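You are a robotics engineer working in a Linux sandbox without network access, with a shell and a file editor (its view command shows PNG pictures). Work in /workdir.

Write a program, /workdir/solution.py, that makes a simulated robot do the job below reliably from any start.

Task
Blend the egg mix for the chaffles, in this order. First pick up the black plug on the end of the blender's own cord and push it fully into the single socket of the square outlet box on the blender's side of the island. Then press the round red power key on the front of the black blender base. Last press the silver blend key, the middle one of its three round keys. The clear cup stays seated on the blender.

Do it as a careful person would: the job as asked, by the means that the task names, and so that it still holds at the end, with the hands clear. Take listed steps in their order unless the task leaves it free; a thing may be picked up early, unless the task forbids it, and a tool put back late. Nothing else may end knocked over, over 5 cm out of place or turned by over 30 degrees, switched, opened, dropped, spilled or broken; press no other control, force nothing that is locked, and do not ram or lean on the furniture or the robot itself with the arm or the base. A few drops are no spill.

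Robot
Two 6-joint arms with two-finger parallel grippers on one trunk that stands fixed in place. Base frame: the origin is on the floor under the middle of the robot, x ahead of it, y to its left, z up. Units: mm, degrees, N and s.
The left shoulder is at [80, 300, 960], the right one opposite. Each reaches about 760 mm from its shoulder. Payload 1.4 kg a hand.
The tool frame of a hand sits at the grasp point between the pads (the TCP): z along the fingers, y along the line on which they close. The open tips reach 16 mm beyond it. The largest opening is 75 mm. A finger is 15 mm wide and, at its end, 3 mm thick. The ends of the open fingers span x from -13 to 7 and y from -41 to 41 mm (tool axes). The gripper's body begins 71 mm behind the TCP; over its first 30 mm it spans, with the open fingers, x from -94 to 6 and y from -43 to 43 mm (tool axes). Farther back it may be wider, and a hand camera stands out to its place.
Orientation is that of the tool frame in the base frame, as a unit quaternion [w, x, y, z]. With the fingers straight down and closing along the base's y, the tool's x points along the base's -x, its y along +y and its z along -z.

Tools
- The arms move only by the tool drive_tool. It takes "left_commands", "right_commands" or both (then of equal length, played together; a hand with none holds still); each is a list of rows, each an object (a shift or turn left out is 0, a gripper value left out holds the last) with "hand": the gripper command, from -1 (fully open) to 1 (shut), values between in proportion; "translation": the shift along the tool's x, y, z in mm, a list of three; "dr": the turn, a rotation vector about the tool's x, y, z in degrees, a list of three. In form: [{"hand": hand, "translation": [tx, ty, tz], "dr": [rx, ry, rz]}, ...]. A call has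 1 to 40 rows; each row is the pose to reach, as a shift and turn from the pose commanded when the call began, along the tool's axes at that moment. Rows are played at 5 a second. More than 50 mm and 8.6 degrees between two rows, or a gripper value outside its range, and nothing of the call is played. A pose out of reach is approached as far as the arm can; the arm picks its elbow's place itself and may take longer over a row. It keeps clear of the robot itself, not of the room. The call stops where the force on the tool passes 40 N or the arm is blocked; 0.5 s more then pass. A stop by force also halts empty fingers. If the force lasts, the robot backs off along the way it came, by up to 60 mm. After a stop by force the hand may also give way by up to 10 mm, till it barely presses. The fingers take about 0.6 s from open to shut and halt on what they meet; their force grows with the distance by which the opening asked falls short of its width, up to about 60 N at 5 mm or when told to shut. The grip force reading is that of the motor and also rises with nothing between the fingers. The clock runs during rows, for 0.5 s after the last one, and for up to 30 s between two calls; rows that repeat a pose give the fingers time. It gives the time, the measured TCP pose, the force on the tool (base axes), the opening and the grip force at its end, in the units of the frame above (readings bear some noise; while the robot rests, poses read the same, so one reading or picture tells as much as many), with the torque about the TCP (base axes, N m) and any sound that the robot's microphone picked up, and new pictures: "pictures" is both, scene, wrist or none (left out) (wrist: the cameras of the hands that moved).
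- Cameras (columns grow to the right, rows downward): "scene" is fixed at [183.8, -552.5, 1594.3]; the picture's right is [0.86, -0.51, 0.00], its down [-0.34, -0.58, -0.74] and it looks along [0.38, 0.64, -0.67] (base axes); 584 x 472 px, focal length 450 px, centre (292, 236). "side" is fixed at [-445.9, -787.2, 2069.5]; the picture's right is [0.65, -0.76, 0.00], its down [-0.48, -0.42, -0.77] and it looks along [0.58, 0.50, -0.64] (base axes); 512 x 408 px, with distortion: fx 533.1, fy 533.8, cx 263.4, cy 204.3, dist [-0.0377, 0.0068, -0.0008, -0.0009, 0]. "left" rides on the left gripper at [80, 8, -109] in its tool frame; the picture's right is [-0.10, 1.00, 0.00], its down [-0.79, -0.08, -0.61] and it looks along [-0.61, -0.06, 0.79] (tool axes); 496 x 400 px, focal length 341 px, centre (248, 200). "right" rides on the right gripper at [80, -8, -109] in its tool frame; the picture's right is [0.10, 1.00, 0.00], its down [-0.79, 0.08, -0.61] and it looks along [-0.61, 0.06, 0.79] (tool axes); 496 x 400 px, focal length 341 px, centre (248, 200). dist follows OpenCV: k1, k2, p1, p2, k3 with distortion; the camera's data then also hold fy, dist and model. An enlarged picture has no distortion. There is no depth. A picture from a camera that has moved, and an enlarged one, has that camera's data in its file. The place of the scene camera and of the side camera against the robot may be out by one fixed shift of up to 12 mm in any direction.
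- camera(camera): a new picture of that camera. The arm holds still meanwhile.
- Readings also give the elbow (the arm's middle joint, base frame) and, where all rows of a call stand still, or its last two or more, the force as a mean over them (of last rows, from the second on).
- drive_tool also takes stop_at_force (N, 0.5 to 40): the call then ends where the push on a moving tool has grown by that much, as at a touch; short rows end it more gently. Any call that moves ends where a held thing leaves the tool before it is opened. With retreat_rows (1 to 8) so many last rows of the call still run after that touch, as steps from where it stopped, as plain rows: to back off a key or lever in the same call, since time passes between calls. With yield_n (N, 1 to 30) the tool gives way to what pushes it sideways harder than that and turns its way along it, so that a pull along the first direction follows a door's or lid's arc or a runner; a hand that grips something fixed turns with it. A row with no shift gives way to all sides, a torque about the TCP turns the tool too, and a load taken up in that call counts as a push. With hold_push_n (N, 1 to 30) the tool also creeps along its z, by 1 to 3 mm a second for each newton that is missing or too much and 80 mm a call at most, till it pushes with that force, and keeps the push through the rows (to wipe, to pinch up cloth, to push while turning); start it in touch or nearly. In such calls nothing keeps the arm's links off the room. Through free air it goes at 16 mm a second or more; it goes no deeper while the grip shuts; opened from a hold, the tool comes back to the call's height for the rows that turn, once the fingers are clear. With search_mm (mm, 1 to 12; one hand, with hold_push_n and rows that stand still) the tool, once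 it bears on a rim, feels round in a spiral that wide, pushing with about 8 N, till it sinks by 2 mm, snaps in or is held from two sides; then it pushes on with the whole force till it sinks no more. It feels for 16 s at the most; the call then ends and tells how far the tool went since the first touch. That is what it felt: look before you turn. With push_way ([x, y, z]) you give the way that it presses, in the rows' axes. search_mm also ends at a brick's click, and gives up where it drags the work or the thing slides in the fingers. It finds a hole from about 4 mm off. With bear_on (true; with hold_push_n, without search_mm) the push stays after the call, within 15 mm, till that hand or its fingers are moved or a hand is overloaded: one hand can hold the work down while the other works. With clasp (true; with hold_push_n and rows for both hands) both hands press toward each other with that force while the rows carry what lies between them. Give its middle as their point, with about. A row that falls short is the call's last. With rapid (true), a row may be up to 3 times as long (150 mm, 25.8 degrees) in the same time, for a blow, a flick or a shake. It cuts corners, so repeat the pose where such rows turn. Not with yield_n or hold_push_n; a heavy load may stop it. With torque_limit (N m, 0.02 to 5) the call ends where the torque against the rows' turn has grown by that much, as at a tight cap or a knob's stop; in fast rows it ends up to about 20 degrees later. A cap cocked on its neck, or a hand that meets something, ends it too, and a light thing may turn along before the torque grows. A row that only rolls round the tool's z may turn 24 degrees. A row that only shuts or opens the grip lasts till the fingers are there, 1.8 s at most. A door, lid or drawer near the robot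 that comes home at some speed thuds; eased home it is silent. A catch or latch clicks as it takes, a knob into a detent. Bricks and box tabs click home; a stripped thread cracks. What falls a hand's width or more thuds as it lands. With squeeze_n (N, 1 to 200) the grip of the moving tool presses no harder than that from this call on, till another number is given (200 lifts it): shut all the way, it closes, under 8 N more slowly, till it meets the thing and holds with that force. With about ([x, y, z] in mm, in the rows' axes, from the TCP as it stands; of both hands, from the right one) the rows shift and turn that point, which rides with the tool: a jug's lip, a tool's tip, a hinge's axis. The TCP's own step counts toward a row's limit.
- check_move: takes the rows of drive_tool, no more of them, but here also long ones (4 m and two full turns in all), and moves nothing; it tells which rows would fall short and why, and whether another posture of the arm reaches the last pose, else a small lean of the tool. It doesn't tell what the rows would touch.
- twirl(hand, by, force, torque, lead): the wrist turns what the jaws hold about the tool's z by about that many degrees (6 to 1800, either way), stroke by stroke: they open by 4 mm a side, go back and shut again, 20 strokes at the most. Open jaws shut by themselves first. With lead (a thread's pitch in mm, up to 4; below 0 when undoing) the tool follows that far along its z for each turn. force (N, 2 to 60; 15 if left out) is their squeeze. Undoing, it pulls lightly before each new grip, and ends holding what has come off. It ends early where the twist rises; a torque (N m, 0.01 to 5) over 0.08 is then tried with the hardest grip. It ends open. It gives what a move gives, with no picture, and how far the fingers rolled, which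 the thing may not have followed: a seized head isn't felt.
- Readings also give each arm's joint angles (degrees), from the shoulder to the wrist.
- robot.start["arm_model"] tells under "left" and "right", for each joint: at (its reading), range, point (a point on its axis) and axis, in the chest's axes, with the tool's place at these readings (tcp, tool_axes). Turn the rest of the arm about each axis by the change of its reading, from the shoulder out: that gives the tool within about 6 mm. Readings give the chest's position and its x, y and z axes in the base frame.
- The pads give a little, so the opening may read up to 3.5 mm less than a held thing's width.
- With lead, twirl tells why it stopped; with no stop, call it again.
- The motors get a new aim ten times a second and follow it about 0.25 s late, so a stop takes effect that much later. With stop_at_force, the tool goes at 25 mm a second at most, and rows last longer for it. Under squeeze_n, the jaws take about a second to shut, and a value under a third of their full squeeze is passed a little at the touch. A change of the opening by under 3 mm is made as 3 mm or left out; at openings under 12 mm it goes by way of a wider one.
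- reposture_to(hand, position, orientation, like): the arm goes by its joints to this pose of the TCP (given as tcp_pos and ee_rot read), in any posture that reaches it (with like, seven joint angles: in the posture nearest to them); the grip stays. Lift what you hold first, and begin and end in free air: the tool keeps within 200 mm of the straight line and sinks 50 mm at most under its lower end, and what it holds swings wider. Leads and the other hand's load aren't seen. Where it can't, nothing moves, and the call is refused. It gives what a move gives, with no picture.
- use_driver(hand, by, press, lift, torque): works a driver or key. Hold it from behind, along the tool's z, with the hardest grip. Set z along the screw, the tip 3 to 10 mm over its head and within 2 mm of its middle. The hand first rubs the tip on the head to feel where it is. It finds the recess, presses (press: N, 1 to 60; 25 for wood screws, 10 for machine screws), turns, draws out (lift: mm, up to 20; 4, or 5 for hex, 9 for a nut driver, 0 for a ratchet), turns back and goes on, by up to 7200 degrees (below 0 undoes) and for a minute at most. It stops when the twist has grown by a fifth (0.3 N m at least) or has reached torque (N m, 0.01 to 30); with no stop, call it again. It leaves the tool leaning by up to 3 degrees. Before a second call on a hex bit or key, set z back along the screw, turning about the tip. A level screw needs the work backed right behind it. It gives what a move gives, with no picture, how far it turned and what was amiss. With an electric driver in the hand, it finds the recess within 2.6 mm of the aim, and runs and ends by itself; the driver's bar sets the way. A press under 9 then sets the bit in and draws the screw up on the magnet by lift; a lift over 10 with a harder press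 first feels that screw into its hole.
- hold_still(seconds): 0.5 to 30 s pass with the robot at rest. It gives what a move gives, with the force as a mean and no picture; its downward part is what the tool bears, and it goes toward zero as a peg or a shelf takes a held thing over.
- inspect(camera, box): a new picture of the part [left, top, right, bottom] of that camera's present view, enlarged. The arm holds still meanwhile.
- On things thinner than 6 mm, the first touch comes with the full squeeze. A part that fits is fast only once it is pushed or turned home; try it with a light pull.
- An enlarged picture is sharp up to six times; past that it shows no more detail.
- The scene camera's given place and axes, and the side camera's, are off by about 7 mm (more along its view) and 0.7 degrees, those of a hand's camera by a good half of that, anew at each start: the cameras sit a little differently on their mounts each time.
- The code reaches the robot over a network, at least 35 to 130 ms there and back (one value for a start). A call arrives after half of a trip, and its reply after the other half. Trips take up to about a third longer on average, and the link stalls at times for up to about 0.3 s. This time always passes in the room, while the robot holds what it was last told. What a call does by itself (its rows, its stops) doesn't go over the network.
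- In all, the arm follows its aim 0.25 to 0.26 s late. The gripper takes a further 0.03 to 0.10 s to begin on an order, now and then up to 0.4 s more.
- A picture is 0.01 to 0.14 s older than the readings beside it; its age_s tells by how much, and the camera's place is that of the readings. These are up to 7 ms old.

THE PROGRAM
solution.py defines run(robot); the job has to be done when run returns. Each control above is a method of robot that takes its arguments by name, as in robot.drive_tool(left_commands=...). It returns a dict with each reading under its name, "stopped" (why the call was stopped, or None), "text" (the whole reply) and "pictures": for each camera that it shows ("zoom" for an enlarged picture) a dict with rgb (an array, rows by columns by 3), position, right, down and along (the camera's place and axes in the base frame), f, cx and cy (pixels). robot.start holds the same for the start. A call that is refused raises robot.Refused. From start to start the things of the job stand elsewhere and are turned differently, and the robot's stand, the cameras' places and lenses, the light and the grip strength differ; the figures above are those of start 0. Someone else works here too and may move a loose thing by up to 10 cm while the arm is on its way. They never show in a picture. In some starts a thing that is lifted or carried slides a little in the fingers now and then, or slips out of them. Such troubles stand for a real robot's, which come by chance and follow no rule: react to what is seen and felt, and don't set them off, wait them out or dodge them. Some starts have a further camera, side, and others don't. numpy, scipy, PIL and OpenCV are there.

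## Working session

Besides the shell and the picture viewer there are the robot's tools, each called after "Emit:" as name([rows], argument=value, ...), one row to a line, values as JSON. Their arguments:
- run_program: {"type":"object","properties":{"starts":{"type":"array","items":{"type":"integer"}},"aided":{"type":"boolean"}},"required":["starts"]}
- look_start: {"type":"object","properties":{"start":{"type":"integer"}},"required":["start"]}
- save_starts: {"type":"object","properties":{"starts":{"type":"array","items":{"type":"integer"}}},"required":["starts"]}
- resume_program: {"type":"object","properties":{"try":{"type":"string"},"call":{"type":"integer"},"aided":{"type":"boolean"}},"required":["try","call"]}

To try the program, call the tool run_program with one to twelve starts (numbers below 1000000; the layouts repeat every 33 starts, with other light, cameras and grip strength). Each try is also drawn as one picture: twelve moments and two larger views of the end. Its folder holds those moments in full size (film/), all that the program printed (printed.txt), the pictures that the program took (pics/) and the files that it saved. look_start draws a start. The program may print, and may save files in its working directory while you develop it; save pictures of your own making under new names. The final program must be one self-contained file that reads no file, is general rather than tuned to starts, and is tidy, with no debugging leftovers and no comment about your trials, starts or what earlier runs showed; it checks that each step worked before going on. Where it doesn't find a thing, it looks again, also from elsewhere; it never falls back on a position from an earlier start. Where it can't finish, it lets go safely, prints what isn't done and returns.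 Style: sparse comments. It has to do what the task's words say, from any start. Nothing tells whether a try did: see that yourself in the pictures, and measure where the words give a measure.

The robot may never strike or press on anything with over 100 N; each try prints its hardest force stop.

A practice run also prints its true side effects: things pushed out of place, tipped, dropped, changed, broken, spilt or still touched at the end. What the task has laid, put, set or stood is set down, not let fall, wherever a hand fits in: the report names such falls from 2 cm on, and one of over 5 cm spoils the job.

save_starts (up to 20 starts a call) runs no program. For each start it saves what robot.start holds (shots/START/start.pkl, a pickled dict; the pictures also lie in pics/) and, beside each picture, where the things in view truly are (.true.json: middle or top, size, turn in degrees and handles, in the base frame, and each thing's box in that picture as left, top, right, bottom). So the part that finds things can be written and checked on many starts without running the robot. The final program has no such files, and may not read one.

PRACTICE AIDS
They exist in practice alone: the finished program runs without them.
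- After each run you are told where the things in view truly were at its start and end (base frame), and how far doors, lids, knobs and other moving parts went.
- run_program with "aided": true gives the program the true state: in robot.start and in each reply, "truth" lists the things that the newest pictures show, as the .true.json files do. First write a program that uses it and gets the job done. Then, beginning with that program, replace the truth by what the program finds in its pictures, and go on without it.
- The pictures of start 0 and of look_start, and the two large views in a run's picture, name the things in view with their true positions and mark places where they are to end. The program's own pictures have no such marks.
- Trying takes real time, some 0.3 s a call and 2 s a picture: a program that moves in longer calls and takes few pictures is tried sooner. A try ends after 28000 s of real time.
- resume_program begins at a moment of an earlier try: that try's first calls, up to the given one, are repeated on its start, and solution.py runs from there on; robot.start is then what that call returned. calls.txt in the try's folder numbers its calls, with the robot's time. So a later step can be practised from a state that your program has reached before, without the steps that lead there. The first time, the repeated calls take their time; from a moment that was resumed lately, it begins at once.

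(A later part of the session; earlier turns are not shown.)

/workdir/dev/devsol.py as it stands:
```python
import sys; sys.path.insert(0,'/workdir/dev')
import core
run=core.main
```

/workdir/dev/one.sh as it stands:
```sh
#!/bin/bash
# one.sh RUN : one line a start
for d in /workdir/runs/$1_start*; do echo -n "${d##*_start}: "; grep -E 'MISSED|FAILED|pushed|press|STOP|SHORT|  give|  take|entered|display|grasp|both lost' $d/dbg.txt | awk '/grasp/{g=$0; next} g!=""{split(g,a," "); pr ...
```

Emit:
run_program(starts=[330,332,335,338,341,343,344,345,348,353,356,358], aided=true)

```text
start 330: the program ran to its end; ended at 245 s after 151 calls; force stops 0; side effects: none; picture: runs/051_start330/film.png
truly, at the start (base frame, mm): blender plug middle [582.0, 13.0, 947.0], turned -12.0 degrees; socket middle [589.0, 243.0, 948.0], turned 135.0 degrees; power key middle [620.0, -157.0, 1016.0], slid to -0.0 (shut 0.0, open 2.0); blend key middle [647.0, -181.0, 1016.0], slid to -0.0 (shut 0.0, open 2.0); blender cord middle [589.0, 67.0, 933.0]; pulse key middle [674.0, -204.0, 1016.0], slid to -0.0 (shut 0.0, open 2.0); measuring jug middle [712.0, 316.0, 986.0], turned 135.0 degrees; blender base middle [704.0, -109.0, 1020.0], turned 139.0 degrees; blender lid middle [721.0, -96.0, 1107.0], turned 139.0 degrees
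truly, at the end (base frame, mm): blender plug middle [589.0, 243.0, 974.0], turned 135.0 degrees; socket middle [589.0, 243.0, 948.0], turned 135.0 degrees; power key middle [620.0, -157.0, 1016.0], slid to -0.0 (shut 0.0, open 2.0); blend key middle [647.0, -181.0, 1016.0], slid to -0.0 (shut 0.0, open 2.0); pulse key middle [674.0, -204.0, 1016.0], slid to -0.0 (shut 0.0, open 2.0); measuring jug middle [712.0, 316.0, 986.0], turned 135.0 degrees; blender cord middle [674.0, 116.0, 947.0]; blender lid middle [721.0, -96.0, 1107.0], turned 139.0 degrees; blender base middle [704.0, -109.0, 1020.0], turned 139.0 degrees; blender cup middle [721.0, -96.0, 1195.0], turned 139.0 degrees
truly, parts that move: power key slides from 0 (shut) to 2 (open) mm: -0 at the start, -0 to -0 on the way, -0 at the end; blend key slides from 0 (shut) to 2 (open) mm: -0 at the start, -0 to -0 on the way, -0 at the end; pulse key slides from 0 (shut) to 2 (open) mm: -0 at the start, -0 to -0 on the way, -0 at the end

start 332: the program ran to its end; ended at 214 s after 139 calls; force stops 0; side effects: none; picture: runs/051_start332/film.png
truly, at the start (base frame, mm): blender plug middle [597.0, 56.0, 947.0], turned -122.0 degrees; socket middle [589.0, 313.0, 948.0], turned 135.0 degrees; power key middle [620.0, -86.0, 1016.0], slid to -0.0 (shut 0.0, open 2.0); blend key middle [647.0, -110.0, 1016.0], slid to -0.0 (shut 0.0, open 2.0); blender cord middle [659.0, 114.0, 937.0]; measuring jug middle [712.0, 387.0, 986.0], turned 135.0 degrees; pulse key middle [674.0, -134.0, 1016.0], slid to -0.0 (shut 0.0, open 2.0); blender base middle [704.0, -38.0, 1020.0], turned 139.0 degrees
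truly, at the end (base frame, mm): blender plug middle [589.0, 313.0, 974.0], turned 135.0 degrees; socket middle [589.0, 313.0, 948.0], turned 135.0 degrees; power key middle [620.0, -86.0, 1016.0], slid to -0.0 (shut 0.0, open 2.0); blend key middle [647.0, -110.0, 1016.0], slid to -0.0 (shut 0.0, open 2.0); pulse key middle [674.0, -134.0, 1016.0], slid to -0.0 (shut 0.0, open 2.0); blender cord middle [671.0, 182.0, 946.0]; measuring jug middle [712.0, 387.0, 986.0], turned 135.0 degrees; blender base middle [704.0, -38.0, 1020.0], turned 139.0 degrees; blender lid middle [721.0, -25.0, 1107.0], turned 139.0 degrees; blender cup middle [721.0, -25.0, 1195.0], turned 139.0 degrees
truly, parts that move: power key slides from 0 (shut) to 2 (open) mm: -0 at the start, -0 to -0 on the way, -0 at the end; blend key slides from 0 (shut) to 2 (open) mm: -0 at the start, -0 to -0 on the way, -0 at the end; pulse key slides from 0 (shut) to 2 (open) mm: -0 at the start, -0 to -0 on the way, -0 at the end

start 335: the program ran to its end; ended at 128 s after 77 calls; force stops 0; side effects: none; picture: runs/051_start335/film.png
truly, at the start (base frame, mm): blender plug middle [516.0, 18.0, 947.0], turned -158.0 degrees; socket middle [589.0, 313.0, 948.0], turned 135.0 degrees; power key middle [620.0, -86.0, 1016.0], slid to -0.0 (shut 0.0, open 2.0); blend key middle [647.0, -110.0, 1016.0], slid to -0.0 (shut 0.0, open 2.0); blender cord middle [597.0, 104.0, 933.0]; measuring jug middle [712.0, 387.0, 986.0], turned 135.0 degrees; pulse key middle [674.0, -134.0, 1016.0], slid to -0.0 (shut 0.0, open 2.0); blender base middle [704.0, -38.0, 1020.0], turned 139.0 degrees
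truly, at the end (base frame, mm): blender plug middle [589.0, 314.0, 974.0], turned 135.0 degrees; socket middle [589.0, 313.0, 948.0], turned 135.0 degrees; power key middle [620.0, -86.0, 1016.0], slid to -0.0 (shut 0.0, open 2.0); blend key middle [647.0, -110.0, 1016.0], slid to -0.0 (shut 0.0, open 2.0); pulse key middle [674.0, -134.0, 1016.0], slid to -0.0 (shut 0.0, open 2.0); blender cord middle [665.0, 181.0, 943.0]; measuring jug middle [712.0, 387.0, 986.0], turned 135.0 degrees; blender base middle [704.0, -38.0, 1020.0], turned 139.0 degrees; blender lid middle [721.0, -25.0, 1107.0], turned 139.0 degrees; blender cup middle [721.0, -25.0, 1195.0], turned 139.0 degrees
truly, parts that move: power key slides from 0 (shut) to 2 (open) mm: -0 at the start, -0 to -0 on the way, -0 at the end; blend key slides from 0 (shut) to 2 (open) mm: -0 at the start, -0 to -0 on the way, -0 at the end; pulse key slides from 0 (shut) to 2 (open) mm: -0 at the start, -0 to -0 on the way, -0 at the end

start 338: the program ran to its end; ended at 182 s after 110 calls; force stops 0; side effects: none; picture: runs/051_start338/film.png
truly, at the start (base frame, mm): blender plug middle [559.0, 64.0, 947.0], turned -104.0 degrees; socket middle [589.0, 313.0, 948.0], turned 135.0 degrees; power key middle [620.0, -86.0, 1016.0], slid to -0.0 (shut 0.0, open 2.0); blend key middle [647.0, -110.0, 1016.0], slid to -0.0 (shut 0.0, open 2.0); blender cord middle [630.0, 126.0, 937.0]; measuring jug middle [712.0, 387.0, 986.0], turned 135.0 degrees; pulse key middle [674.0, -134.0, 1016.0], slid to -0.0 (shut 0.0, open 2.0); blender base middle [704.0, -38.0, 1020.0], turned 139.0 degrees
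truly, at the end (base frame, mm): blender plug middle [589.0, 313.0, 974.0], turned 135.0 degrees; socket middle [589.0, 313.0, 948.0], turned 135.0 degrees; power key middle [620.0, -86.0, 1016.0], slid to -0.0 (shut 0.0, open 2.0); blend key middle [647.0, -110.0, 1016.0], slid to -0.0 (shut 0.0, open 2.0); pulse key middle [674.0, -134.0, 1016.0], slid to -0.0 (shut 0.0, open 2.0); blender cord middle [671.0, 181.0, 946.0]; measuring jug middle [712.0, 387.0, 986.0], turned 135.0 degrees; blender lid middle [721.0, -25.0, 1107.0], turned 139.0 degrees; blender base middle [704.0, -38.0, 1020.0], turned 139.0 degrees; blender cup middle [721.0, -25.0, 1195.0], turned 139.0 degrees
truly, parts that move: power key slides from 0 (shut) to 2 (open) mm: -0 at the start, -0 to -0 on the way, -0 at the end; blend key slides from 0 (shut) to 2 (open) mm: -0 at the start, -0 to -0 on the way, -0 at the end; pulse key slides from 0 (shut) to 2 (open) mm: -0 at the start, -0 to -0 on the way, -0 at the end

start 341: the program ran to its end; ended at 129 s after 81 calls; force stops 0; side effects: none; picture: runs/051_start341/film.png
truly, at the start (base frame, mm): blender plug middle [551.0, 16.0, 947.0], turned -141.0 degrees; socket middle [589.0, 313.0, 948.0], turned 135.0 degrees; power key middle [620.0, -86.0, 1016.0], slid to -0.0 (shut 0.0, open 2.0); blend key middle [647.0, -110.0, 1016.0], slid to -0.0 (shut 0.0, open 2.0); blender cord middle [617.0, 104.0, 936.0]; measuring jug middle [712.0, 387.0, 986.0], turned 135.0 degrees; pulse key middle [674.0, -134.0, 1016.0], slid to -0.0 (shut 0.0, open 2.0); blender base middle [704.0, -38.0, 1020.0], turned 139.0 degrees
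truly, at the end (base frame, mm): blender plug middle [589.0, 313.0, 974.0], turned 135.0 degrees; socket middle [589.0, 313.0, 948.0], turned 135.0 degrees; power key middle [620.0, -86.0, 1016.0], slid to -0.0 (shut 0.0, open 2.0); blend key middle [647.0, -110.0, 1016.0], slid to -0.0 (shut 0.0, open 2.0); pulse key middle [674.0, -134.0, 1016.0], slid to -0.0 (shut 0.0, open 2.0); blender cord middle [667.0, 181.0, 944.0]; measuring jug middle [712.0, 387.0, 986.0], turned 135.0 degrees; blender base middle [704.0, -38.0, 1020.0], turned 139.0 degrees; blender lid middle [721.0, -25.0, 1107.0], turned 139.0 degrees; blender cup middle [721.0, -25.0, 1195.0], turned 139.0 degrees
truly, parts that move: power key slides from 0 (shut) to 2 (open) mm: -0 at the start, -0 to -0 on the way, -0 at the end; blend key slides from 0 (shut) to 2 (open) mm: -0 at the start, -0 to -0 on the way, -0 at the end; pulse key slides from 0 (shut) to 2 (open) mm: -0 at the start, -0 to -0 on the way, -0 at the end

start 343: the program ran to its end; ended at 263 s after 163 calls; force stops 1, the hardest at 40 N; side effects: none; picture: runs/051_start343/film.png
truly, at the start (base frame, mm): blender plug middle [669.0, 80.0, 947.0], turned -31.0 degrees; socket middle [660.0, 313.0, 948.0], turned 135.0 degrees; power key middle [691.0, -86.0, 1016.0], slid to -0.0 (shut 0.0, open 2.0); blend key middle [718.0, -110.0, 1016.0], slid to -0.0 (shut 0.0, open 2.0); blender cord middle [685.0, 137.0, 936.0]; pulse key middle [745.0, -134.0, 1016.0], slid to -0.0 (shut 0.0, open 2.0); measuring jug middle [783.0, 387.0, 986.0], turned 135.0 degrees
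truly, at the end (base frame, mm): blender plug middle [660.0, 314.0, 974.0], turned 135.0 degrees; socket middle [660.0, 313.0, 948.0], turned 135.0 degrees; power key middle [691.0, -86.0, 1016.0], slid to -0.0 (shut 0.0, open 2.0); blend key middle [718.0, -110.0, 1016.0], slid to -0.0 (shut 0.0, open 2.0); pulse key middle [745.0, -134.0, 1016.0], slid to -0.0 (shut 0.0, open 2.0); blender cord middle [747.0, 187.0, 954.0]; measuring jug middle [783.0, 387.0, 986.0], turned 135.0 degrees
truly, parts that move: power key slides from 0 (shut) to 2 (open) mm: -0 at the start, -0 to -0 on the way, -0 at the end; blend key slides from 0 (shut) to 2 (open) mm: -0 at the start, -0 to -0 on the way, -0 at the end; pulse key slides from 0 (shut) to 2 (open) mm: -0 at the start, -0 to -0 on the way, -0 at the end

start 344: the program ran to its end; ended at 159 s after 109 calls; force stops 0; side effects: none; picture: runs/051_start344/film.png
truly, at the start (base frame, mm): blender plug middle [628.0, 71.0, 947.0], turned -147.0 degrees; socket middle [589.0, 313.0, 948.0], turned 135.0 degrees; power key middle [620.0, -86.0, 1016.0], slid to -0.0 (shut 0.0, open 2.0); blend key middle [647.0, -110.0, 1016.0], slid to -0.0 (shut 0.0, open 2.0); blender cord middle [678.0, 114.0, 936.0]; measuring jug middle [712.0, 387.0, 986.0], turned 135.0 degrees; pulse key middle [674.0, -134.0, 1016.0], slid to -0.0 (shut 0.0, open 2.0); blender base middle [704.0, -38.0, 1020.0], turned 139.0 degrees
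truly, at the end (base frame, mm): blender plug middle [589.0, 313.0, 974.0], turned 135.0 degrees; socket middle [589.0, 313.0, 948.0], turned 135.0 degrees; power key middle [620.0, -86.0, 1016.0], slid to -0.0 (shut 0.0, open 2.0); blend key middle [647.0, -110.0, 1016.0], slid to -0.0 (shut 0.0, open 2.0); pulse key middle [674.0, -134.0, 1016.0], slid to -0.0 (shut 0.0, open 2.0); blender cord middle [666.0, 193.0, 943.0]; measuring jug middle [712.0, 387.0, 986.0], turned 135.0 degrees; blender lid middle [721.0, -25.0, 1107.0], turned 139.0 degrees; blender base middle [704.0, -38.0, 1020.0], turned 139.0 degrees; blender cup middle [721.0, -25.0, 1195.0], turned 139.0 degrees
truly, parts that move: power key slides from 0 (shut) to 2 (open) mm: -0 at the start, -0 to -0 on the way, -0 at the end; blend key slides from 0 (shut) to 2 (open) mm: -0 at the start, -0 to -0 on the way, -0 at the end; pulse key slides from 0 (shut) to 2 (open) mm: -0 at the start, -0 to -0 on the way, -0 at the end

start 345: the program ran to its end; ended at 229 s after 148 calls; force stops 1, the hardest at 40 N; side effects: none; picture: runs/051_start345/film.png
truly, at the start (base frame, mm): blender plug middle [600.0, 139.0, 929.0], turned 33.0 degrees; socket middle [624.0, 349.0, 948.0], turned 135.0 degrees; power key middle [655.0, -51.0, 1016.0], slid to -0.0 (shut 0.0, open 2.0); blend key middle [682.0, -75.0, 1016.0], slid to -0.0 (shut 0.0, open 2.0); blender cord middle [669.0, 151.0, 928.0]; measuring jug middle [747.0, 422.0, 986.0], turned 135.0 degrees; pulse key middle [710.0, -98.0, 1016.0], slid to -0.0 (shut 0.0, open 2.0)
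truly, at the end (base frame, mm): blender plug middle [625.0, 348.0, 974.0], turned 135.0 degrees; socket middle [624.0, 349.0, 948.0], turned 135.0 degrees; power key middle [655.0, -51.0, 1016.0], slid to -0.0 (shut 0.0, open 2.0); blend key middle [682.0, -75.0, 1016.0], slid to -0.0 (shut 0.0, open 2.0); blender cord middle [635.0, 231.0, 950.0]; pulse key middle [710.0, -98.0, 1016.0], slid to -0.0 (shut 0.0, open 2.0); measuring jug middle [747.0, 422.0, 986.0], turned 135.0 degrees
truly, parts that move: power key slides from 0 (shut) to 2 (open) mm: -0 at the start, -0 to -0 on the way, -0 at the end; blend key slides from 0 (shut) to 2 (open) mm: -0 at the start, -0 to -0 on the way, -0 at the end; pulse key slides from 0 (shut) to 2 (open) mm: -0 at the start, -0 to -0 on the way, -0 at the end

start 348: the program ran to its end; ended at 186 s after 111 calls; force stops 0; side effects: none; picture: runs/051_start348/film.png
truly, at the start (base frame, mm): blender plug middle [540.0, -25.0, 929.0], turned 129.0 degrees; socket middle [624.0, 278.0, 948.0], turned 135.0 degrees; power key middle [655.0, -122.0, 1016.0], slid to -0.0 (shut 0.0, open 2.0); blend key middle [682.0, -145.0, 1016.0], slid to -0.0 (shut 0.0, open 2.0); blender cord middle [583.0, 52.0, 879.0]; pulse key middle [710.0, -169.0, 1016.0], slid to -0.0 (shut 0.0, open 2.0); measuring jug middle [747.0, 351.0, 986.0], turned 135.0 degrees; blender base middle [740.0, -74.0, 1020.0], turned 139.0 degrees
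truly, at the end (base frame, mm): blender plug middle [624.0, 278.0, 974.0], turned 135.0 degrees; socket middle [624.0, 278.0, 948.0], turned 135.0 degrees; power key middle [655.0, -122.0, 1016.0], slid to -0.0 (shut 0.0, open 2.0); blend key middle [682.0, -145.0, 1016.0], slid to -0.0 (shut 0.0, open 2.0); pulse key middle [710.0, -169.0, 1016.0], slid to -0.0 (shut 0.0, open 2.0); blender cord middle [705.0, 153.0, 948.0]; measuring jug middle [747.0, 351.0, 986.0], turned 135.0 degrees; blender lid middle [756.0, -60.0, 1107.0], turned 139.0 degrees; blender base middle [740.0, -74.0, 1020.0], turned 139.0 degrees
truly, parts that move: power key slides from 0 (shut) to 2 (open) mm: -0 at the start, -0 to -0 on the way, -0 at the end; blend key slides from 0 (shut) to 2 (open) mm: -0 at the start, -0 to -0 on the way, -0 at the end; pulse key slides from 0 (shut) to 2 (open) mm: -0 at the start, -0 to -0 on the way, -0 at the end

start 353: the program ran to its end; ended at 204 s after 129 calls; force stops 0; side effects: none; picture: runs/051_start353/film.png
truly, at the start (base frame, mm): blender plug middle [550.0, 10.0, 947.0], turned -120.0 degrees; socket middle [589.0, 313.0, 948.0], turned 135.0 degrees; power key middle [620.0, -86.0, 1016.0], slid to -0.0 (shut 0.0, open 2.0); blend key middle [647.0, -110.0, 1016.0], slid to -0.0 (shut 0.0, open 2.0); blender cord middle [609.0, 104.0, 935.0]; measuring jug middle [712.0, 387.0, 986.0], turned 135.0 degrees; pulse key middle [674.0, -134.0, 1016.0], slid to -0.0 (shut 0.0, open 2.0); blender base middle [704.0, -38.0, 1020.0], turned 139.0 degrees
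truly, at the end (base frame, mm): blender plug middle [589.0, 313.0, 974.0], turned 135.0 degrees; socket middle [589.0, 313.0, 948.0], turned 135.0 degrees; power key middle [620.0, -86.0, 1016.0], slid to -0.0 (shut 0.0, open 2.0); blend key middle [647.0, -110.0, 1016.0], slid to -0.0 (shut 0.0, open 2.0); pulse key middle [674.0, -134.0, 1016.0], slid to -0.0 (shut 0.0, open 2.0); blender cord middle [667.0, 180.0, 943.0]; measuring jug middle [712.0, 387.0, 986.0], turned 135.0 degrees; blender base middle [704.0, -38.0, 1020.0], turned 139.0 degrees; blender lid middle [721.0, -25.0, 1107.0], turned 139.0 degrees; blender cup middle [721.0, -25.0, 1195.0], turned 139.0 degrees
truly, parts that move: power key slides from 0 (shut) to 2 (open) mm: -0 at the start, -0 to -0 on the way, -0 at the end; blend key slides from 0 (shut) to 2 (open) mm: -0 at the start, -0 to -0 on the way, -0 at the end; pulse key slides from 0 (shut) to 2 (open) mm: -0 at the start, -0 to -0 on the way, -0 at the end

start 356: the program ran to its end; ended at 161 s after 104 calls; force stops 1, the hardest at 40 N; side effects: none; picture: runs/051_start356/film.png
truly, at the start (base frame, mm): blender plug middle [581.0, -32.0, 947.0], turned -154.0 degrees; socket middle [624.0, 278.0, 948.0], turned 135.0 degrees; power key middle [655.0, -122.0, 1016.0], slid to -0.0 (shut 0.0, open 2.0); blend key middle [682.0, -145.0, 1016.0], slid to -0.0 (shut 0.0, open 2.0); blender cord middle [647.0, 61.0, 936.0]; pulse key middle [710.0, -169.0, 1016.0], slid to -0.0 (shut 0.0, open 2.0); measuring jug middle [747.0, 351.0, 986.0], turned 135.0 degrees; blender base middle [740.0, -74.0, 1020.0], turned 139.0 degrees
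truly, at the end (base frame, mm): blender plug middle [624.0, 278.0, 974.0], turned 135.0 degrees; socket middle [624.0, 278.0, 948.0], turned 135.0 degrees; power key middle [655.0, -122.0, 1016.0], slid to -0.0 (shut 0.0, open 2.0); blend key middle [682.0, -145.0, 1016.0], slid to -0.0 (shut 0.0, open 2.0); pulse key middle [710.0, -169.0, 1016.0], slid to -0.0 (shut 0.0, open 2.0); blender cord middle [703.0, 144.0, 944.0]; measuring jug middle [747.0, 351.0, 986.0], turned 135.0 degrees; blender base middle [740.0, -74.0, 1020.0], turned 139.0 degrees; blender lid middle [756.0, -60.0, 1107.0], turned 139.0 degrees; blender cup middle [756.0, -60.0, 1195.0], turned 139.0 degrees
truly, parts that move: power key slides from 0 (shut) to 2 (open) mm: -0 at the start, -0 to -0 on the way, -0 at the end; blend key slides from 0 (shut) to 2 (open) mm: -0 at the start, -0 to -0 on the way, -0 at the end; pulse key slides from 0 (shut) to 2 (open) mm: -0 at the start, -0 to -0 on the way, -0 at the end

start 358: the program ran to its end; ended at 212 s after 128 calls; force stops 0; side effects: none; picture: runs/051_start358/film.png
truly, at the start (base frame, mm): blender plug middle [569.0, 7.0, 930.0], turned -109.0 degrees; socket middle [660.0, 313.0, 948.0], turned 135.0 degrees; power key middle [691.0, -86.0, 1016.0], slid to -0.0 (shut 0.0, open 2.0); blend key middle [718.0, -110.0, 1016.0], slid to -0.0 (shut 0.0, open 2.0); blender cord middle [631.0, 98.0, 890.0]; pulse key middle [745.0, -134.0, 1016.0], slid to -0.0 (shut 0.0, open 2.0); measuring jug middle [783.0, 387.0, 986.0], turned 135.0 degrees
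truly, at the end (base frame, mm): blender plug middle [660.0, 313.0, 974.0], turned 135.0 degrees; socket middle [660.0, 313.0, 948.0], turned 135.0 degrees; power key middle [691.0, -86.0, 1016.0], slid to -0.0 (shut 0.0, open 2.0); blend key middle [718.0, -110.0, 1016.0], slid to -0.0 (shut 0.0, open 2.0); pulse key middle [745.0, -134.0, 1016.0], slid to -0.0 (shut 0.0, open 2.0); blender cord middle [740.0, 190.0, 947.0]; measuring jug middle [783.0, 387.0, 986.0], turned 135.0 degrees
truly, parts that move: power key slides from 0 (shut) to 2 (open) mm: -0 at the start, -0 to -0 on the way, -0 at the end; blend key slides from 0 (shut) to 2 (open) mm: -0 at the start, -0 to -0 on the way, -0 at the end; pulse key slides from 0 (shut) to 2 (open) mm: -0 at the start, -0 to -0 on the way, -0 at the end
```

```bash
cd /workdir; cp dev/solution_v2_built.py solution.py; r=$(ls runs | tail -1 | cut -c1-3); dev/one.sh $r | cut -c1-500
```

```text
330: G(9@59) give take give take e e P29:snap:0.1 k9R k9RUN 
332: G(30@19) give take e P29:snap:0.02 k9R k9R k9RUN 
335: G(20@19) e e P29:snap:0.32 k9R k9RUN 
338: G(30@19) give take e P29:snap:-0.04 k9R k9RUN 
341: G(20@18) e P29:snap:-0.12 k9R k9RUN 
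343: G(20@18) give take give take e F40 P29:snap:0.26 k9R k9RUN 
344: G(20@18) e P29:snap:0.07 k9R k9R k9RUN 
345: G(9@59) give take e F40 P29:snap:-0.1 k9R k9R k9RUN 
348: G(20@18) give take e s P29:snap:0.24 k9R k9RUN 
353: G(30@19) give take e e P29:snap:nan k9R k9RUN 
356: G(20@19) lost e F40 P29:snap:0.06 k9R k9R k9RUN 
358: G(20@18) give take e s P29:snap:-0.36 k9R k9R k9RUN 
```

```bash
cd /workdir; for s in 332 344 345 356 358 341; do echo "== $s"; grep -A40 "pushed" runs/051_start$s/dbg.txt | grep -B1 -E "press" | grep -v '^--' | cut -c1-130; grep -o "heard.*" runs/051_start$s/dbg.txt | tail -1 | cut -c1-300; done
```

```text
== 332
display 0.9 0.15
169s  press 9 click [-0.0, -0.0, -0.0]
display 94.74 -0.08
188s  press 9  [-0.0, -0.0, -0.0]
display 37.56 -0.0
208s  press 9 click [-0.0, -0.0, -0.0]
heard [(133.2, 'snap'), (168.6, 'click'), (207.7, 'click')]
== 344
display 1.42 0.12
116s  press 9 click [-0.0, -0.0, -0.0]
display 45.12 0.0
137s  press 9  [-0.0, -0.0, -0.0]
display 69.99 -0.03
153s  press 9 click [-0.0, -0.0, -0.0]
heard [(81.2, 'snap'), (116.3, 'click'), (152.6, 'click')]
== 345
display 2.9 0.15
176s  press 9 click [-0.0, -0.0, -0.0]
display 114.5 -0.09
196s  press 9  [-0.0, -0.0, -0.0]
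display 162.58 0.29
222s  press 9 click [-0.0, -0.0, -0.0]
heard [(148.3, 'snap'), (175.8, 'click'), (222.1, 'click')]
== 356
display 3.34 0.16
108s  press 9 click [-0.0, -0.0, -0.0]
display 144.41 -0.14
131s  press 9 click [-0.0, -0.0, -0.0]
display 87.53 -0.06
154s  press 9 click [-0.0, -0.0, -0.0]
heard [(78.3, 'snap'), (108.2, 'click'), (130.8, 'click'), (154.4, 'click')]
== 358
display 2.77 0.1
174s  press 9 click [-0.0, -0.0, -0.0]
display 110.69 -0.1
193s  press 9  [-0.0, -0.0, -0.0]
display 148.04 -0.17
205s  press 9 click [-0.0, -0.0, -0.0]
heard [(142.7, 'snap'), (173.6, 'click'), (205.2, 'click')]
== 341
display 2.19 0.18
107s  press 9 click [-0.0, -0.0, -0.0]
display 29.31 0.03
123s  press 9 click [-0.0, -0.0, -0.0]
heard [(79.2, 'snap'), (107.2, 'click'), (122.8, 'click')]
```

```bash
cd /workdir; for s in 356 332 358; do echo "== $s"; grep -A60 "pushed" runs/051_start$s/dbg.txt | sed -n '/press/,$p' | grep -v "^cpu" | cut -c1-130 | awk '/^display/{printf " | %s\n",$0; next}{printf "%s",$0; if (/press|STOP|LAG|SHORT/) print ""}'; done; tail -32 runs/051_start356/calls.txt | awk '{printf "%s:%s%s ", $1, $2, substr($4,1,1)}'
```

```text
== 356
108s  press 9 click [-0.0, -0.0, -0.0]
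110s  panel 0.95 [ 2.4 -4.  -0.2 -0.3  0.1 -0.7] [-39.2   1.   73.5]  | display 191.61 1.0
110s  panel 0.95 [ 0.   0.1 -0.  -0.1 -0.  -0.2] [-39.    0.9  73.7]  | display 192.61 1.0
112s  panel 0.87 [-1.4  2.2  0.  -0.7  0.8 -0.2] [-0.5  2.2 36.6]  | display 182.87 0.63
117s  panel 0.91 [ 0.1  3.  -0.6  0.7 -0.8  0.4] [ 2.2  3.2 12.1]  | display 155.87 0.27
121s  panel 0.90 [ 0.1 -0.2  0.9  0.2 -0.1  0.4] [ 0.1 -2.6  6.2]  | display 21.25 0.15
124s  panel 0.92 [ 0.3 -1.3  0.1  0.2 -0.2  0.1] [-1.6  2.5  9. ]  | display 144.41 -0.14
131s  press 9 click [-0.0, -0.0, -0.0]
133s  panel 0.95 [ 0.2 -1.8 -1.3 -0.3  0.3 -0.2] [-37.4   2.2  76.6]  | display 182.18 1.0
136s  panel 0.87 [-1.2  1.2 -0.  -0.8  0.8 -0.3] [ 0.7  7.1 36.1]  | display 184.68 0.76
140s  panel 0.92 [ 0.3  1.6 -0.4  0.8 -0.8  0.1] [ 1.4  3.3 10.4]  | display 135.24 0.1
145s  panel 0.91 [ 0.2 -0.8  0.6  0.3 -0.2  0.2] [-1.1  3.7  8.7]  | display 146.61 -0.1
146s  panel 0.90 [ 0.4 -1.9  0.3  0.1 -0.1 -0. ] [-2.   0.4  8.2]  | display 87.53 -0.06
154s  press 9 click [-0.0, -0.0, -0.0]
157s  panel 0.95 [ 0.2 -0.4 -1.4 -0.3  0.3 -0.2] [-35.4   1.2  79.3]  | display 193.74 0.32
== 332
169s  press 9 click [-0.0, -0.0, -0.0]
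170s  panel 0.96 [ 3.  -4.6 -0.7 -0.3  0.  -0.9] [-40.9  -1.7  72.3]  | display 190.94 1.0
170s  panel 0.96 [ 0.   0.1 -0.  -0.   0.  -0.1] [-40.8  -1.7  72.4]  | display 200.49 1.0
173s  panel 0.91 [-0.1  0.8 -0.7 -0.1 -0.   0.1] [-4.6  7.8 37.4]  | display 199.56 0.57
177s  panel 0.94 [-1.   1.6  0.  -0.   0.1 -0.3] [2.4 4.5 9.5]  | display 135.54 -0.01
180s  panel 0.94 [-0.3  1.8  1.1  0.1 -0.2  0.5] [ 2.6 -4.5  7.9]  | display 3.5 0.22
183s  panel 0.93 [-0.5  0.4  0.3 -0.1 -0.  -0.2] [0.6 1.7 9.9]  | display 94.74 -0.08
188s  press 9  [-0.0, -0.0, -0.0]
191s  panel 0.96 [ 1.  -1.9 -1.   0.1  0.1  0.2] [-38.2   0.8  75.6]  | display 189.28 1.0
193s  panel 0.92 [-0.1  0.3 -0.5 -0.2  0.1 -0.2] [-1.6  7.5 34.8]  | display 196.38 0.71
196s  panel 0.94 [-0.7  1.6 -0.1  0.   0.  -0.1] [2.8 2.1 9.8]  | display 86.83 0.0
200s  panel 0.94 [ 0.2  0.1  1.   0.2 -0.2  0.3] [1.6 0.7 7.8]  | display 40.32 -0.05
202s  panel 0.95 [ 0.2 -0.2 -0.   0.1 -0.1  0.2] [ 0.1 -0.4  8.6]  | display 37.56 -0.0
208s  press 9 click [-0.0, -0.0, -0.0]
210s  panel 0.97 [ 0.8 -2.6 -0.4 -0.1  0.2 -0.1] [-38.3   0.2  74.5]  | display 192.07 0.33
== 358
174s  press 9 click [-0.0, -0.0, -0.0]
175s  panel 0.95 [ 0.4 -2.5 -0.7 -0.4 -0.  -0.7] [-37.5   2.4  71.7]  | display 193.0 1.0
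175s  panel 0.95 [-0.  -0.   0.1  0.   0.   0.1] [-37.6   2.4  71.6]  | display 193.8 1.0
178s  panel 0.91 [-0.1 -1.5 -0.5  0.3 -0.1  0.7] [-4.6  9.  35.2]  | display 168.61 0.79
182s  panel 0.88 [-0.4  1.9  0.8 -0.2  0.1 -0.3] [ 0.2 -3.9  7.2]  | display 64.76 0.01
186s  panel 0.88 [-0.2  0.7  0.7 -0.  -0.1  0. ] [ 1.1 -3.   8.4]  | display 94.95 -0.04
187s  panel 0.87 [ 0.  -0.3  0.1  0.1 -0.1  0. ] [ 1.2 -1.4  8.9]  | display 110.69 -0.1
193s  press 9  [-0.0, -0.0, -0.0]
195s  panel 0.94 [-0.3  1.4 -1.5 -0.2  0.2 -0.1] [-31.    4.3  76.6]  | display 180.75 1.0
198s  panel 0.91 [-0.1  0.2 -0.3  0.4 -0.2  0.6] [-2.3  3.7 36.7]  | display 191.65 0.81
200s  panel 0.87 [-0.2  0.   0.5 -0.2  0.2 -0.4] [ 0.8 -0.1  8.8]  | display 148.04 -0.17
205s  press 9 click [-0.0, -0.0, -0.0]
208s  panel 0.95 [ 0.4  0.1 -0.2 -0.1  0.1 -0.2] [-33.8  -0.5  75.4]  | display 178.18 0.34
73:115.7d 74:117.0d 75:117.1i 76:118.5d 77:119.8d 78:121.0d 79:121.1i 80:122.4d 81:123.6d 82:123.7i 83:125.0d 84:130.8d 85:133.2d 86:133.3i 87:135.8d 88:135.9i 89:137.8d 90:139.0d 91:140.2d 92:140.3i 93:142.0d 94:143.4d 95:144.6d 96:144.7i 97:146.0d 98:146.1i 99:147.3d 100:148.6d 101:154.4d 102:156.8d 103:156.9i 104:160.8d 
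```

```bash
cd /workdir; cp dev/devsol.py solution.py
```

```text
(no output)
```

Emit:
run_program(starts=[376,409,378,411,380,413,381,391,424,363,364,383], aided=true)

```text
start 376: the program ran to its end; ended at 720 s after 432 calls; force stops 0; side effects: none; picture: runs/052_start376/film.png
truly, at the start (base frame, mm): blender plug middle [669.0, 80.0, 947.0], turned -31.0 degrees; socket middle [660.0, 313.0, 948.0], turned 135.0 degrees; power key middle [691.0, -86.0, 1016.0], slid to -0.0 (shut 0.0, open 2.0); blend key middle [718.0, -110.0, 1016.0], slid to -0.0 (shut 0.0, open 2.0); blender cord middle [685.0, 137.0, 936.0]; pulse key middle [745.0, -134.0, 1016.0], slid to -0.0 (shut 0.0, open 2.0); measuring jug middle [783.0, 387.0, 986.0], turned 135.0 degrees
truly, at the end (base frame, mm): blender plug middle [668.0, 80.0, 933.0], turned -127.0 degrees; socket middle [660.0, 313.0, 948.0], turned 135.0 degrees; power key middle [691.0, -86.0, 1016.0], slid to -0.0 (shut 0.0, open 2.0); blend key middle [718.0, -110.0, 1016.0], slid to -0.0 (shut 0.0, open 2.0); pulse key middle [745.0, -134.0, 1016.0], slid to -0.0 (shut 0.0, open 2.0); measuring jug middle [783.0, 387.0, 986.0], turned 135.0 degrees; blender cord middle [730.0, 129.0, 930.0]
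truly, parts that move: power key slides from 0 (shut) to 2 (open) mm: -0 at the start, -0 to -0 on the way, -0 at the end; blend key slides from 0 (shut) to 2 (open) mm: -0 at the start, -0 to -0 on the way, -0 at the end; pulse key slides from 0 (shut) to 2 (open) mm: -0 at the start, -0 to -0 on the way, -0 at the end
Not done: the plug is not in the socket: the plug went out of sight

start 409: the program ran to its end; ended at 258 s after 149 calls; force stops 0; side effects: none; picture: runs/052_start409/film.png
truly, at the start (base frame, mm): blender plug middle [669.0, 80.0, 947.0], turned -31.0 degrees; socket middle [660.0, 313.0, 948.0], turned 135.0 degrees; power key middle [691.0, -86.0, 1016.0], slid to -0.0 (shut 0.0, open 2.0); blend key middle [718.0, -110.0, 1016.0], slid to -0.0 (shut 0.0, open 2.0); blender cord middle [685.0, 137.0, 936.0]; pulse key middle [745.0, -134.0, 1016.0], slid to -0.0 (shut 0.0, open 2.0); measuring jug middle [783.0, 387.0, 986.0], turned 135.0 degrees
truly, at the end (base frame, mm): blender plug middle [659.0, 314.0, 974.0], turned 135.0 degrees; socket middle [660.0, 313.0, 948.0], turned 135.0 degrees; power key middle [691.0, -86.0, 1016.0], slid to -0.0 (shut 0.0, open 2.0); blend key middle [718.0, -110.0, 1016.0], slid to -0.0 (shut 0.0, open 2.0); pulse key middle [745.0, -134.0, 1016.0], slid to -0.0 (shut 0.0, open 2.0); blender cord middle [742.0, 190.0, 945.0]; measuring jug middle [783.0, 387.0, 986.0], turned 135.0 degrees
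truly, parts that move: power key slides from 0 (shut) to 2 (open) mm: -0 at the start, -0 to -0 on the way, -0 at the end; blend key slides from 0 (shut) to 2 (open) mm: -0 at the start, -0 to -0 on the way, -0 at the end; pulse key slides from 0 (shut) to 2 (open) mm: -0 at the start, -0 to -0 on the way, -0 at the end

start 378: the program ran to its end; ended at 210 s after 124 calls; force stops 0; side effects: none; picture: runs/052_start378/film.png
truly, at the start (base frame, mm): blender plug middle [600.0, 139.0, 929.0], turned 33.0 degrees; socket middle [624.0, 349.0, 948.0], turned 135.0 degrees; power key middle [655.0, -51.0, 1016.0], slid to -0.0 (shut 0.0, open 2.0); blend key middle [682.0, -75.0, 1016.0], slid to -0.0 (shut 0.0, open 2.0); blender cord middle [669.0, 151.0, 928.0]; measuring jug middle [747.0, 422.0, 986.0], turned 135.0 degrees; pulse key middle [710.0, -98.0, 1016.0], slid to -0.0 (shut 0.0, open 2.0)
truly, at the end (base frame, mm): blender plug middle [624.0, 349.0, 974.0], turned 135.0 degrees; socket middle [624.0, 349.0, 948.0], turned 135.0 degrees; power key middle [655.0, -51.0, 1016.0], slid to -0.0 (shut 0.0, open 2.0); blend key middle [682.0, -75.0, 1016.0], slid to -0.0 (shut 0.0, open 2.0); blender cord middle [607.0, 224.0, 953.0]; pulse key middle [710.0, -98.0, 1016.0], slid to -0.0 (shut 0.0, open 2.0); measuring jug middle [747.0, 422.0, 986.0], turned 135.0 degrees
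truly, parts that move: power key slides from 0 (shut) to 2 (open) mm: -0 at the start, -0 to -0 on the way, -0 at the end; blend key slides from 0 (shut) to 2 (open) mm: -0 at the start, -0 to -0 on the way, -0 at the end; pulse key slides from 0 (shut) to 2 (open) mm: -0 at the start, -0 to -0 on the way, -0 at the end

start 411: the program ran to its end; ended at 198 s after 114 calls; force stops 0; side effects: none; picture: runs/052_start411/film.png
truly, at the start (base frame, mm): blender plug middle [600.0, 139.0, 929.0], turned 33.0 degrees; socket middle [624.0, 349.0, 948.0], turned 135.0 degrees; power key middle [655.0, -51.0, 1016.0], slid to -0.0 (shut 0.0, open 2.0); blend key middle [682.0, -75.0, 1016.0], slid to -0.0 (shut 0.0, open 2.0); blender cord middle [669.0, 151.0, 928.0]; measuring jug middle [747.0, 422.0, 986.0], turned 135.0 degrees; pulse key middle [710.0, -98.0, 1016.0], slid to -0.0 (shut 0.0, open 2.0)
truly, at the end (base frame, mm): blender plug middle [624.0, 349.0, 974.0], turned 135.0 degrees; socket middle [624.0, 349.0, 948.0], turned 135.0 degrees; power key middle [655.0, -51.0, 1016.0], slid to -0.0 (shut 0.0, open 2.0); blend key middle [682.0, -75.0, 1016.0], slid to -0.0 (shut 0.0, open 2.0); blender cord middle [598.0, 233.0, 949.0]; pulse key middle [710.0, -98.0, 1016.0], slid to -0.0 (shut 0.0, open 2.0); measuring jug middle [747.0, 422.0, 986.0], turned 135.0 degrees
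truly, parts that move: power key slides from 0 (shut) to 2 (open) mm: -0 at the start, -0 to -0 on the way, -0 at the end; blend key slides from 0 (shut) to 2 (open) mm: -0 at the start, -0 to -0 on the way, -0 at the end; pulse key slides from 0 (shut) to 2 (open) mm: -0 at the start, -0 to -0 on the way, -0 at the end

start 380: the program ran to its end; ended at 278 s after 176 calls; force stops 0; side effects: none; picture: runs/052_start380/film.png
truly, at the start (base frame, mm): blender plug middle [640.0, 163.0, 928.0], turned 53.0 degrees; socket middle [624.0, 349.0, 948.0], turned 135.0 degrees; power key middle [655.0, -51.0, 1016.0], slid to -0.0 (shut 0.0, open 2.0); blend key middle [682.0, -75.0, 1016.0], slid to -0.0 (shut 0.0, open 2.0); blender cord middle [688.0, 162.0, 931.0]; measuring jug middle [747.0, 422.0, 986.0], turned 135.0 degrees; pulse key middle [710.0, -98.0, 1016.0], slid to -0.0 (shut 0.0, open 2.0)
truly, at the end (base frame, mm): blender plug middle [624.0, 349.0, 974.0], turned 135.0 degrees; socket middle [624.0, 349.0, 948.0], turned 135.0 degrees; power key middle [655.0, -51.0, 1016.0], slid to -0.0 (shut 0.0, open 2.0); blend key middle [682.0, -75.0, 1016.0], slid to -0.0 (shut 0.0, open 2.0); blender cord middle [666.0, 208.0, 1004.0]; pulse key middle [710.0, -98.0, 1016.0], slid to -0.0 (shut 0.0, open 2.0); measuring jug middle [747.0, 422.0, 986.0], turned 135.0 degrees
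truly, parts that move: power key slides from 0 (shut) to 2 (open) mm: -0 at the start, -0 to -0 on the way, -0 at the end; blend key slides from 0 (shut) to 2 (open) mm: -0 at the start, -0 to -0 on the way, -0 at the end; pulse key slides from 0 (shut) to 2 (open) mm: -0 at the start, -0 to -0 on the way, -0 at the end

start 413: the program ran to its end; ended at 248 s after 152 calls; force stops 0; side effects: none; picture: runs/052_start413/film.png
truly, at the start (base frame, mm): blender plug middle [640.0, 163.0, 928.0], turned 53.0 degrees; socket middle [624.0, 349.0, 948.0], turned 135.0 degrees; power key middle [655.0, -51.0, 1016.0], slid to -0.0 (shut 0.0, open 2.0); blend key middle [682.0, -75.0, 1016.0], slid to -0.0 (shut 0.0, open 2.0); blender cord middle [688.0, 162.0, 931.0]; measuring jug middle [747.0, 422.0, 986.0], turned 135.0 degrees; pulse key middle [710.0, -98.0, 1016.0], slid to -0.0 (shut 0.0, open 2.0)
truly, at the end (base frame, mm): blender plug middle [624.0, 349.0, 974.0], turned 135.0 degrees; socket middle [624.0, 349.0, 948.0], turned 135.0 degrees; power key middle [655.0, -51.0, 1016.0], slid to -0.0 (shut 0.0, open 2.0); blend key middle [682.0, -75.0, 1016.0], slid to -0.0 (shut 0.0, open 2.0); blender cord middle [604.0, 243.0, 939.0]; pulse key middle [710.0, -98.0, 1016.0], slid to -0.0 (shut 0.0, open 2.0); measuring jug middle [747.0, 422.0, 986.0], turned 135.0 degrees
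truly, parts that move: power key slides from 0 (shut) to 2 (open) mm: -0 at the start, -0 to -0 on the way, -0 at the end; blend key slides from 0 (shut) to 2 (open) mm: -0 at the start, -0 to -0 on the way, -0 at the end; pulse key slides from 0 (shut) to 2 (open) mm: -0 at the start, -0 to -0 on the way, -0 at the end

start 381: the program ran to its end; ended at 205 s after 122 calls; force stops 0; side effects: none; picture: runs/052_start381/film.png
truly, at the start (base frame, mm): blender plug middle [540.0, -25.0, 929.0], turned 129.0 degrees; socket middle [624.0, 278.0, 948.0], turned 135.0 degrees; power key middle [655.0, -122.0, 1016.0], slid to -0.0 (shut 0.0, open 2.0); blend key middle [682.0, -145.0, 1016.0], slid to -0.0 (shut 0.0, open 2.0); blender cord middle [583.0, 52.0, 879.0]; pulse key middle [710.0, -169.0, 1016.0], slid to -0.0 (shut 0.0, open 2.0); measuring jug middle [747.0, 351.0, 986.0], turned 135.0 degrees; blender base middle [740.0, -74.0, 1020.0], turned 139.0 degrees
truly, at the end (base frame, mm): blender plug middle [624.0, 278.0, 974.0], turned 135.0 degrees; socket middle [624.0, 278.0, 948.0], turned 135.0 degrees; power key middle [655.0, -122.0, 1016.0], slid to -0.0 (shut 0.0, open 2.0); blend key middle [682.0, -145.0, 1016.0], slid to -0.0 (shut 0.0, open 2.0); pulse key middle [710.0, -169.0, 1016.0], slid to -0.0 (shut 0.0, open 2.0); blender cord middle [705.0, 151.0, 947.0]; measuring jug middle [747.0, 351.0, 986.0], turned 135.0 degrees; blender lid middle [756.0, -60.0, 1107.0], turned 139.0 degrees; blender base middle [740.0, -74.0, 1020.0], turned 139.0 degrees; blender cup middle [756.0, -60.0, 1195.0], turned 139.0 degrees
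truly, parts that move: power key slides from 0 (shut) to 2 (open) mm: -0 at the start, -0 to -0 on the way, -0 at the end; blend key slides from 0 (shut) to 2 (open) mm: -0 at the start, -0 to -0 on the way, -0 at the end; pulse key slides from 0 (shut) to 2 (open) mm: -0 at the start, -0 to -0 on the way, -0 at the end

start 391: the program ran to its end; ended at 238 s after 145 calls; force stops 0; side effects: none; picture: runs/052_start391/film.png
truly, at the start (base frame, mm): blender plug middle [569.0, 7.0, 930.0], turned -109.0 degrees; socket middle [660.0, 313.0, 948.0], turned 135.0 degrees; power key middle [691.0, -86.0, 1016.0], slid to -0.0 (shut 0.0, open 2.0); blend key middle [718.0, -110.0, 1016.0], slid to -0.0 (shut 0.0, open 2.0); blender cord middle [631.0, 98.0, 890.0]; pulse key middle [745.0, -134.0, 1016.0], slid to -0.0 (shut 0.0, open 2.0); measuring jug middle [783.0, 387.0, 986.0], turned 135.0 degrees
truly, at the end (base frame, mm): blender plug middle [660.0, 313.0, 974.0], turned 135.0 degrees; socket middle [660.0, 313.0, 948.0], turned 135.0 degrees; power key middle [691.0, -86.0, 1016.0], slid to -0.0 (shut 0.0, open 2.0); blend key middle [718.0, -110.0, 1016.0], slid to -0.0 (shut 0.0, open 2.0); blender cord middle [741.0, 189.0, 946.0]; pulse key middle [745.0, -134.0, 1016.0], slid to -0.0 (shut 0.0, open 2.0); measuring jug middle [783.0, 387.0, 986.0], turned 135.0 degrees
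truly, parts that move: power key slides from 0 (shut) to 2 (open) mm: -0 at the start, -0 to -0 on the way, -0 at the end; blend key slides from 0 (shut) to 2 (open) mm: -0 at the start, -0 to -0 on the way, -0 at the end; pulse key slides from 0 (shut) to 2 (open) mm: -0 at the start, -0 to -0 on the way, -0 at the end

start 424: the program ran to its end; ended at 184 s after 101 calls; force stops 1, the hardest at 40 N; side effects: none; picture: runs/052_start424/film.png
truly, at the start (base frame, mm): blender plug middle [569.0, 7.0, 930.0], turned -109.0 degrees; socket middle [660.0, 313.0, 948.0], turned 135.0 degrees; power key middle [691.0, -86.0, 1016.0], slid to -0.0 (shut 0.0, open 2.0); blend key middle [718.0, -110.0, 1016.0], slid to -0.0 (shut 0.0, open 2.0); blender cord middle [631.0, 98.0, 890.0]; pulse key middle [745.0, -134.0, 1016.0], slid to -0.0 (shut 0.0, open 2.0); measuring jug middle [783.0, 387.0, 986.0], turned 135.0 degrees
truly, at the end (base frame, mm): blender plug middle [660.0, 313.0, 974.0], turned 135.0 degrees; socket middle [660.0, 313.0, 948.0], turned 135.0 degrees; power key middle [691.0, -86.0, 1016.0], slid to -0.0 (shut 0.0, open 2.0); blend key middle [718.0, -110.0, 1016.0], slid to -0.0 (shut 0.0, open 2.0); pulse key middle [745.0, -134.0, 1016.0], slid to -0.0 (shut 0.0, open 2.0); blender cord middle [741.0, 188.0, 946.0]; measuring jug middle [783.0, 387.0, 986.0], turned 135.0 degrees
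truly, parts that move: power key slides from 0 (shut) to 2 (open) mm: -0 at the start, -0 to -0 on the way, -0 at the end; blend key slides from 0 (shut) to 2 (open) mm: -0 at the start, -0 to -0 on the way, -0 at the end; pulse key slides from 0 (shut) to 2 (open) mm: -0 at the start, -0 to -0 on the way, -0 at the end

start 363: the program ran to its end; ended at 260 s after 160 calls; force stops 0; side effects: none; picture: runs/052_start363/film.png
truly, at the start (base frame, mm): blender plug middle [582.0, 13.0, 947.0], turned -12.0 degrees; socket middle [589.0, 243.0, 948.0], turned 135.0 degrees; power key middle [620.0, -157.0, 1016.0], slid to -0.0 (shut 0.0, open 2.0); blend key middle [647.0, -181.0, 1016.0], slid to -0.0 (shut 0.0, open 2.0); blender cord middle [589.0, 67.0, 933.0]; pulse key middle [674.0, -204.0, 1016.0], slid to -0.0 (shut 0.0, open 2.0); measuring jug middle [712.0, 316.0, 986.0], turned 135.0 degrees; blender base middle [704.0, -109.0, 1020.0], turned 139.0 degrees; blender lid middle [721.0, -96.0, 1107.0], turned 139.0 degrees
truly, at the end (base frame, mm): blender plug middle [589.0, 243.0, 974.0], turned 135.0 degrees; socket middle [589.0, 243.0, 948.0], turned 135.0 degrees; power key middle [620.0, -157.0, 1016.0], slid to -0.0 (shut 0.0, open 2.0); blend key middle [647.0, -181.0, 1016.0], slid to -0.0 (shut 0.0, open 2.0); pulse key middle [674.0, -204.0, 1016.0], slid to -0.0 (shut 0.0, open 2.0); measuring jug middle [712.0, 316.0, 986.0], turned 135.0 degrees; blender cord middle [672.0, 115.0, 944.0]; blender lid middle [721.0, -96.0, 1107.0], turned 139.0 degrees; blender base middle [704.0, -109.0, 1020.0], turned 139.0 degrees; blender cup middle [721.0, -96.0, 1195.0], turned 139.0 degrees
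truly, parts that move: power key slides from 0 (shut) to 2 (open) mm: -0 at the start, -0 to -0 on the way, -0 at the end; blend key slides from 0 (shut) to 2 (open) mm: -0 at the start, -0 to -0 on the way, -0 at the end; pulse key slides from 0 (shut) to 2 (open) mm: -0 at the start, -0 to -0 on the way, -0 at the end

start 364: the program ran to its end; ended at 303 s after 185 calls; force stops 0; side effects: none; picture: runs/052_start364/film.png
truly, at the start (base frame, mm): blender plug middle [625.0, 89.0, 947.0], turned -90.0 degrees; socket middle [589.0, 313.0, 948.0], turned 135.0 degrees; power key middle [620.0, -86.0, 1016.0], slid to -0.0 (shut 0.0, open 2.0); blend key middle [647.0, -110.0, 1016.0], slid to -0.0 (shut 0.0, open 2.0); blender cord middle [667.0, 132.0, 937.0]; measuring jug middle [712.0, 387.0, 986.0], turned 135.0 degrees; pulse key middle [674.0, -134.0, 1016.0], slid to -0.0 (shut 0.0, open 2.0); blender base middle [704.0, -38.0, 1020.0], turned 139.0 degrees
truly, at the end (base frame, mm): blender plug middle [589.0, 313.0, 974.0], turned 135.0 degrees; socket middle [589.0, 313.0, 948.0], turned 135.0 degrees; power key middle [620.0, -86.0, 1016.0], slid to -0.0 (shut 0.0, open 2.0); blend key middle [647.0, -110.0, 1016.0], slid to -0.0 (shut 0.0, open 2.0); pulse key middle [674.0, -134.0, 1016.0], slid to -0.0 (shut 0.0, open 2.0); blender cord middle [677.0, 184.0, 951.0]; measuring jug middle [712.0, 387.0, 986.0], turned 135.0 degrees; blender base middle [704.0, -38.0, 1020.0], turned 139.0 degrees; blender lid middle [721.0, -25.0, 1107.0], turned 139.0 degrees; blender cup middle [721.0, -25.0, 1195.0], turned 139.0 degrees
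truly, parts that move: power key slides from 0 (shut) to 2 (open) mm: -0 at the start, -0 to -0 on the way, -0 at the end; blend key slides from 0 (shut) to 2 (open) mm: -0 at the start, -0 to -0 on the way, -0 at the end; pulse key slides from 0 (shut) to 2 (open) mm: -0 at the start, -0 to -0 on the way, -0 at the end

start 383: the program ran to its end; ended at 267 s after 167 calls; force stops 0; side effects: none; picture: runs/052_start383/film.png
truly, at the start (base frame, mm): blender plug middle [612.0, 57.0, 947.0], turned 9.0 degrees; socket middle [624.0, 278.0, 948.0], turned 135.0 degrees; power key middle [655.0, -122.0, 1016.0], slid to -0.0 (shut 0.0, open 2.0); blend key middle [682.0, -145.0, 1016.0], slid to -0.0 (shut 0.0, open 2.0); blender cord middle [614.0, 101.0, 929.0]; pulse key middle [710.0, -169.0, 1016.0], slid to -0.0 (shut 0.0, open 2.0); measuring jug middle [747.0, 351.0, 986.0], turned 135.0 degrees; blender base middle [740.0, -74.0, 1020.0], turned 139.0 degrees
truly, at the end (base frame, mm): blender plug middle [624.0, 278.0, 974.0], turned 135.0 degrees; socket middle [624.0, 278.0, 948.0], turned 135.0 degrees; power key middle [655.0, -122.0, 1016.0], slid to -0.0 (shut 0.0, open 2.0); blend key middle [682.0, -145.0, 1016.0], slid to -0.0 (shut 0.0, open 2.0); pulse key middle [710.0, -169.0, 1016.0], slid to -0.0 (shut 0.0, open 2.0); measuring jug middle [747.0, 351.0, 986.0], turned 135.0 degrees; blender cord middle [707.0, 155.0, 945.0]; blender lid middle [756.0, -60.0, 1107.0], turned 139.0 degrees; blender base middle [740.0, -74.0, 1020.0], turned 139.0 degrees; blender cup middle [756.0, -60.0, 1195.0], turned 139.0 degrees
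truly, parts that move: power key slides from 0 (shut) to 2 (open) mm: -0 at the start, -0 to -0 on the way, -0 at the end; blend key slides from 0 (shut) to 2 (open) mm: -0 at the start, -0 to -0 on the way, -0 at the end; pulse key slides from 0 (shut) to 2 (open) mm: -0 at the start, -0 to -0 on the way, -0 at the end
```

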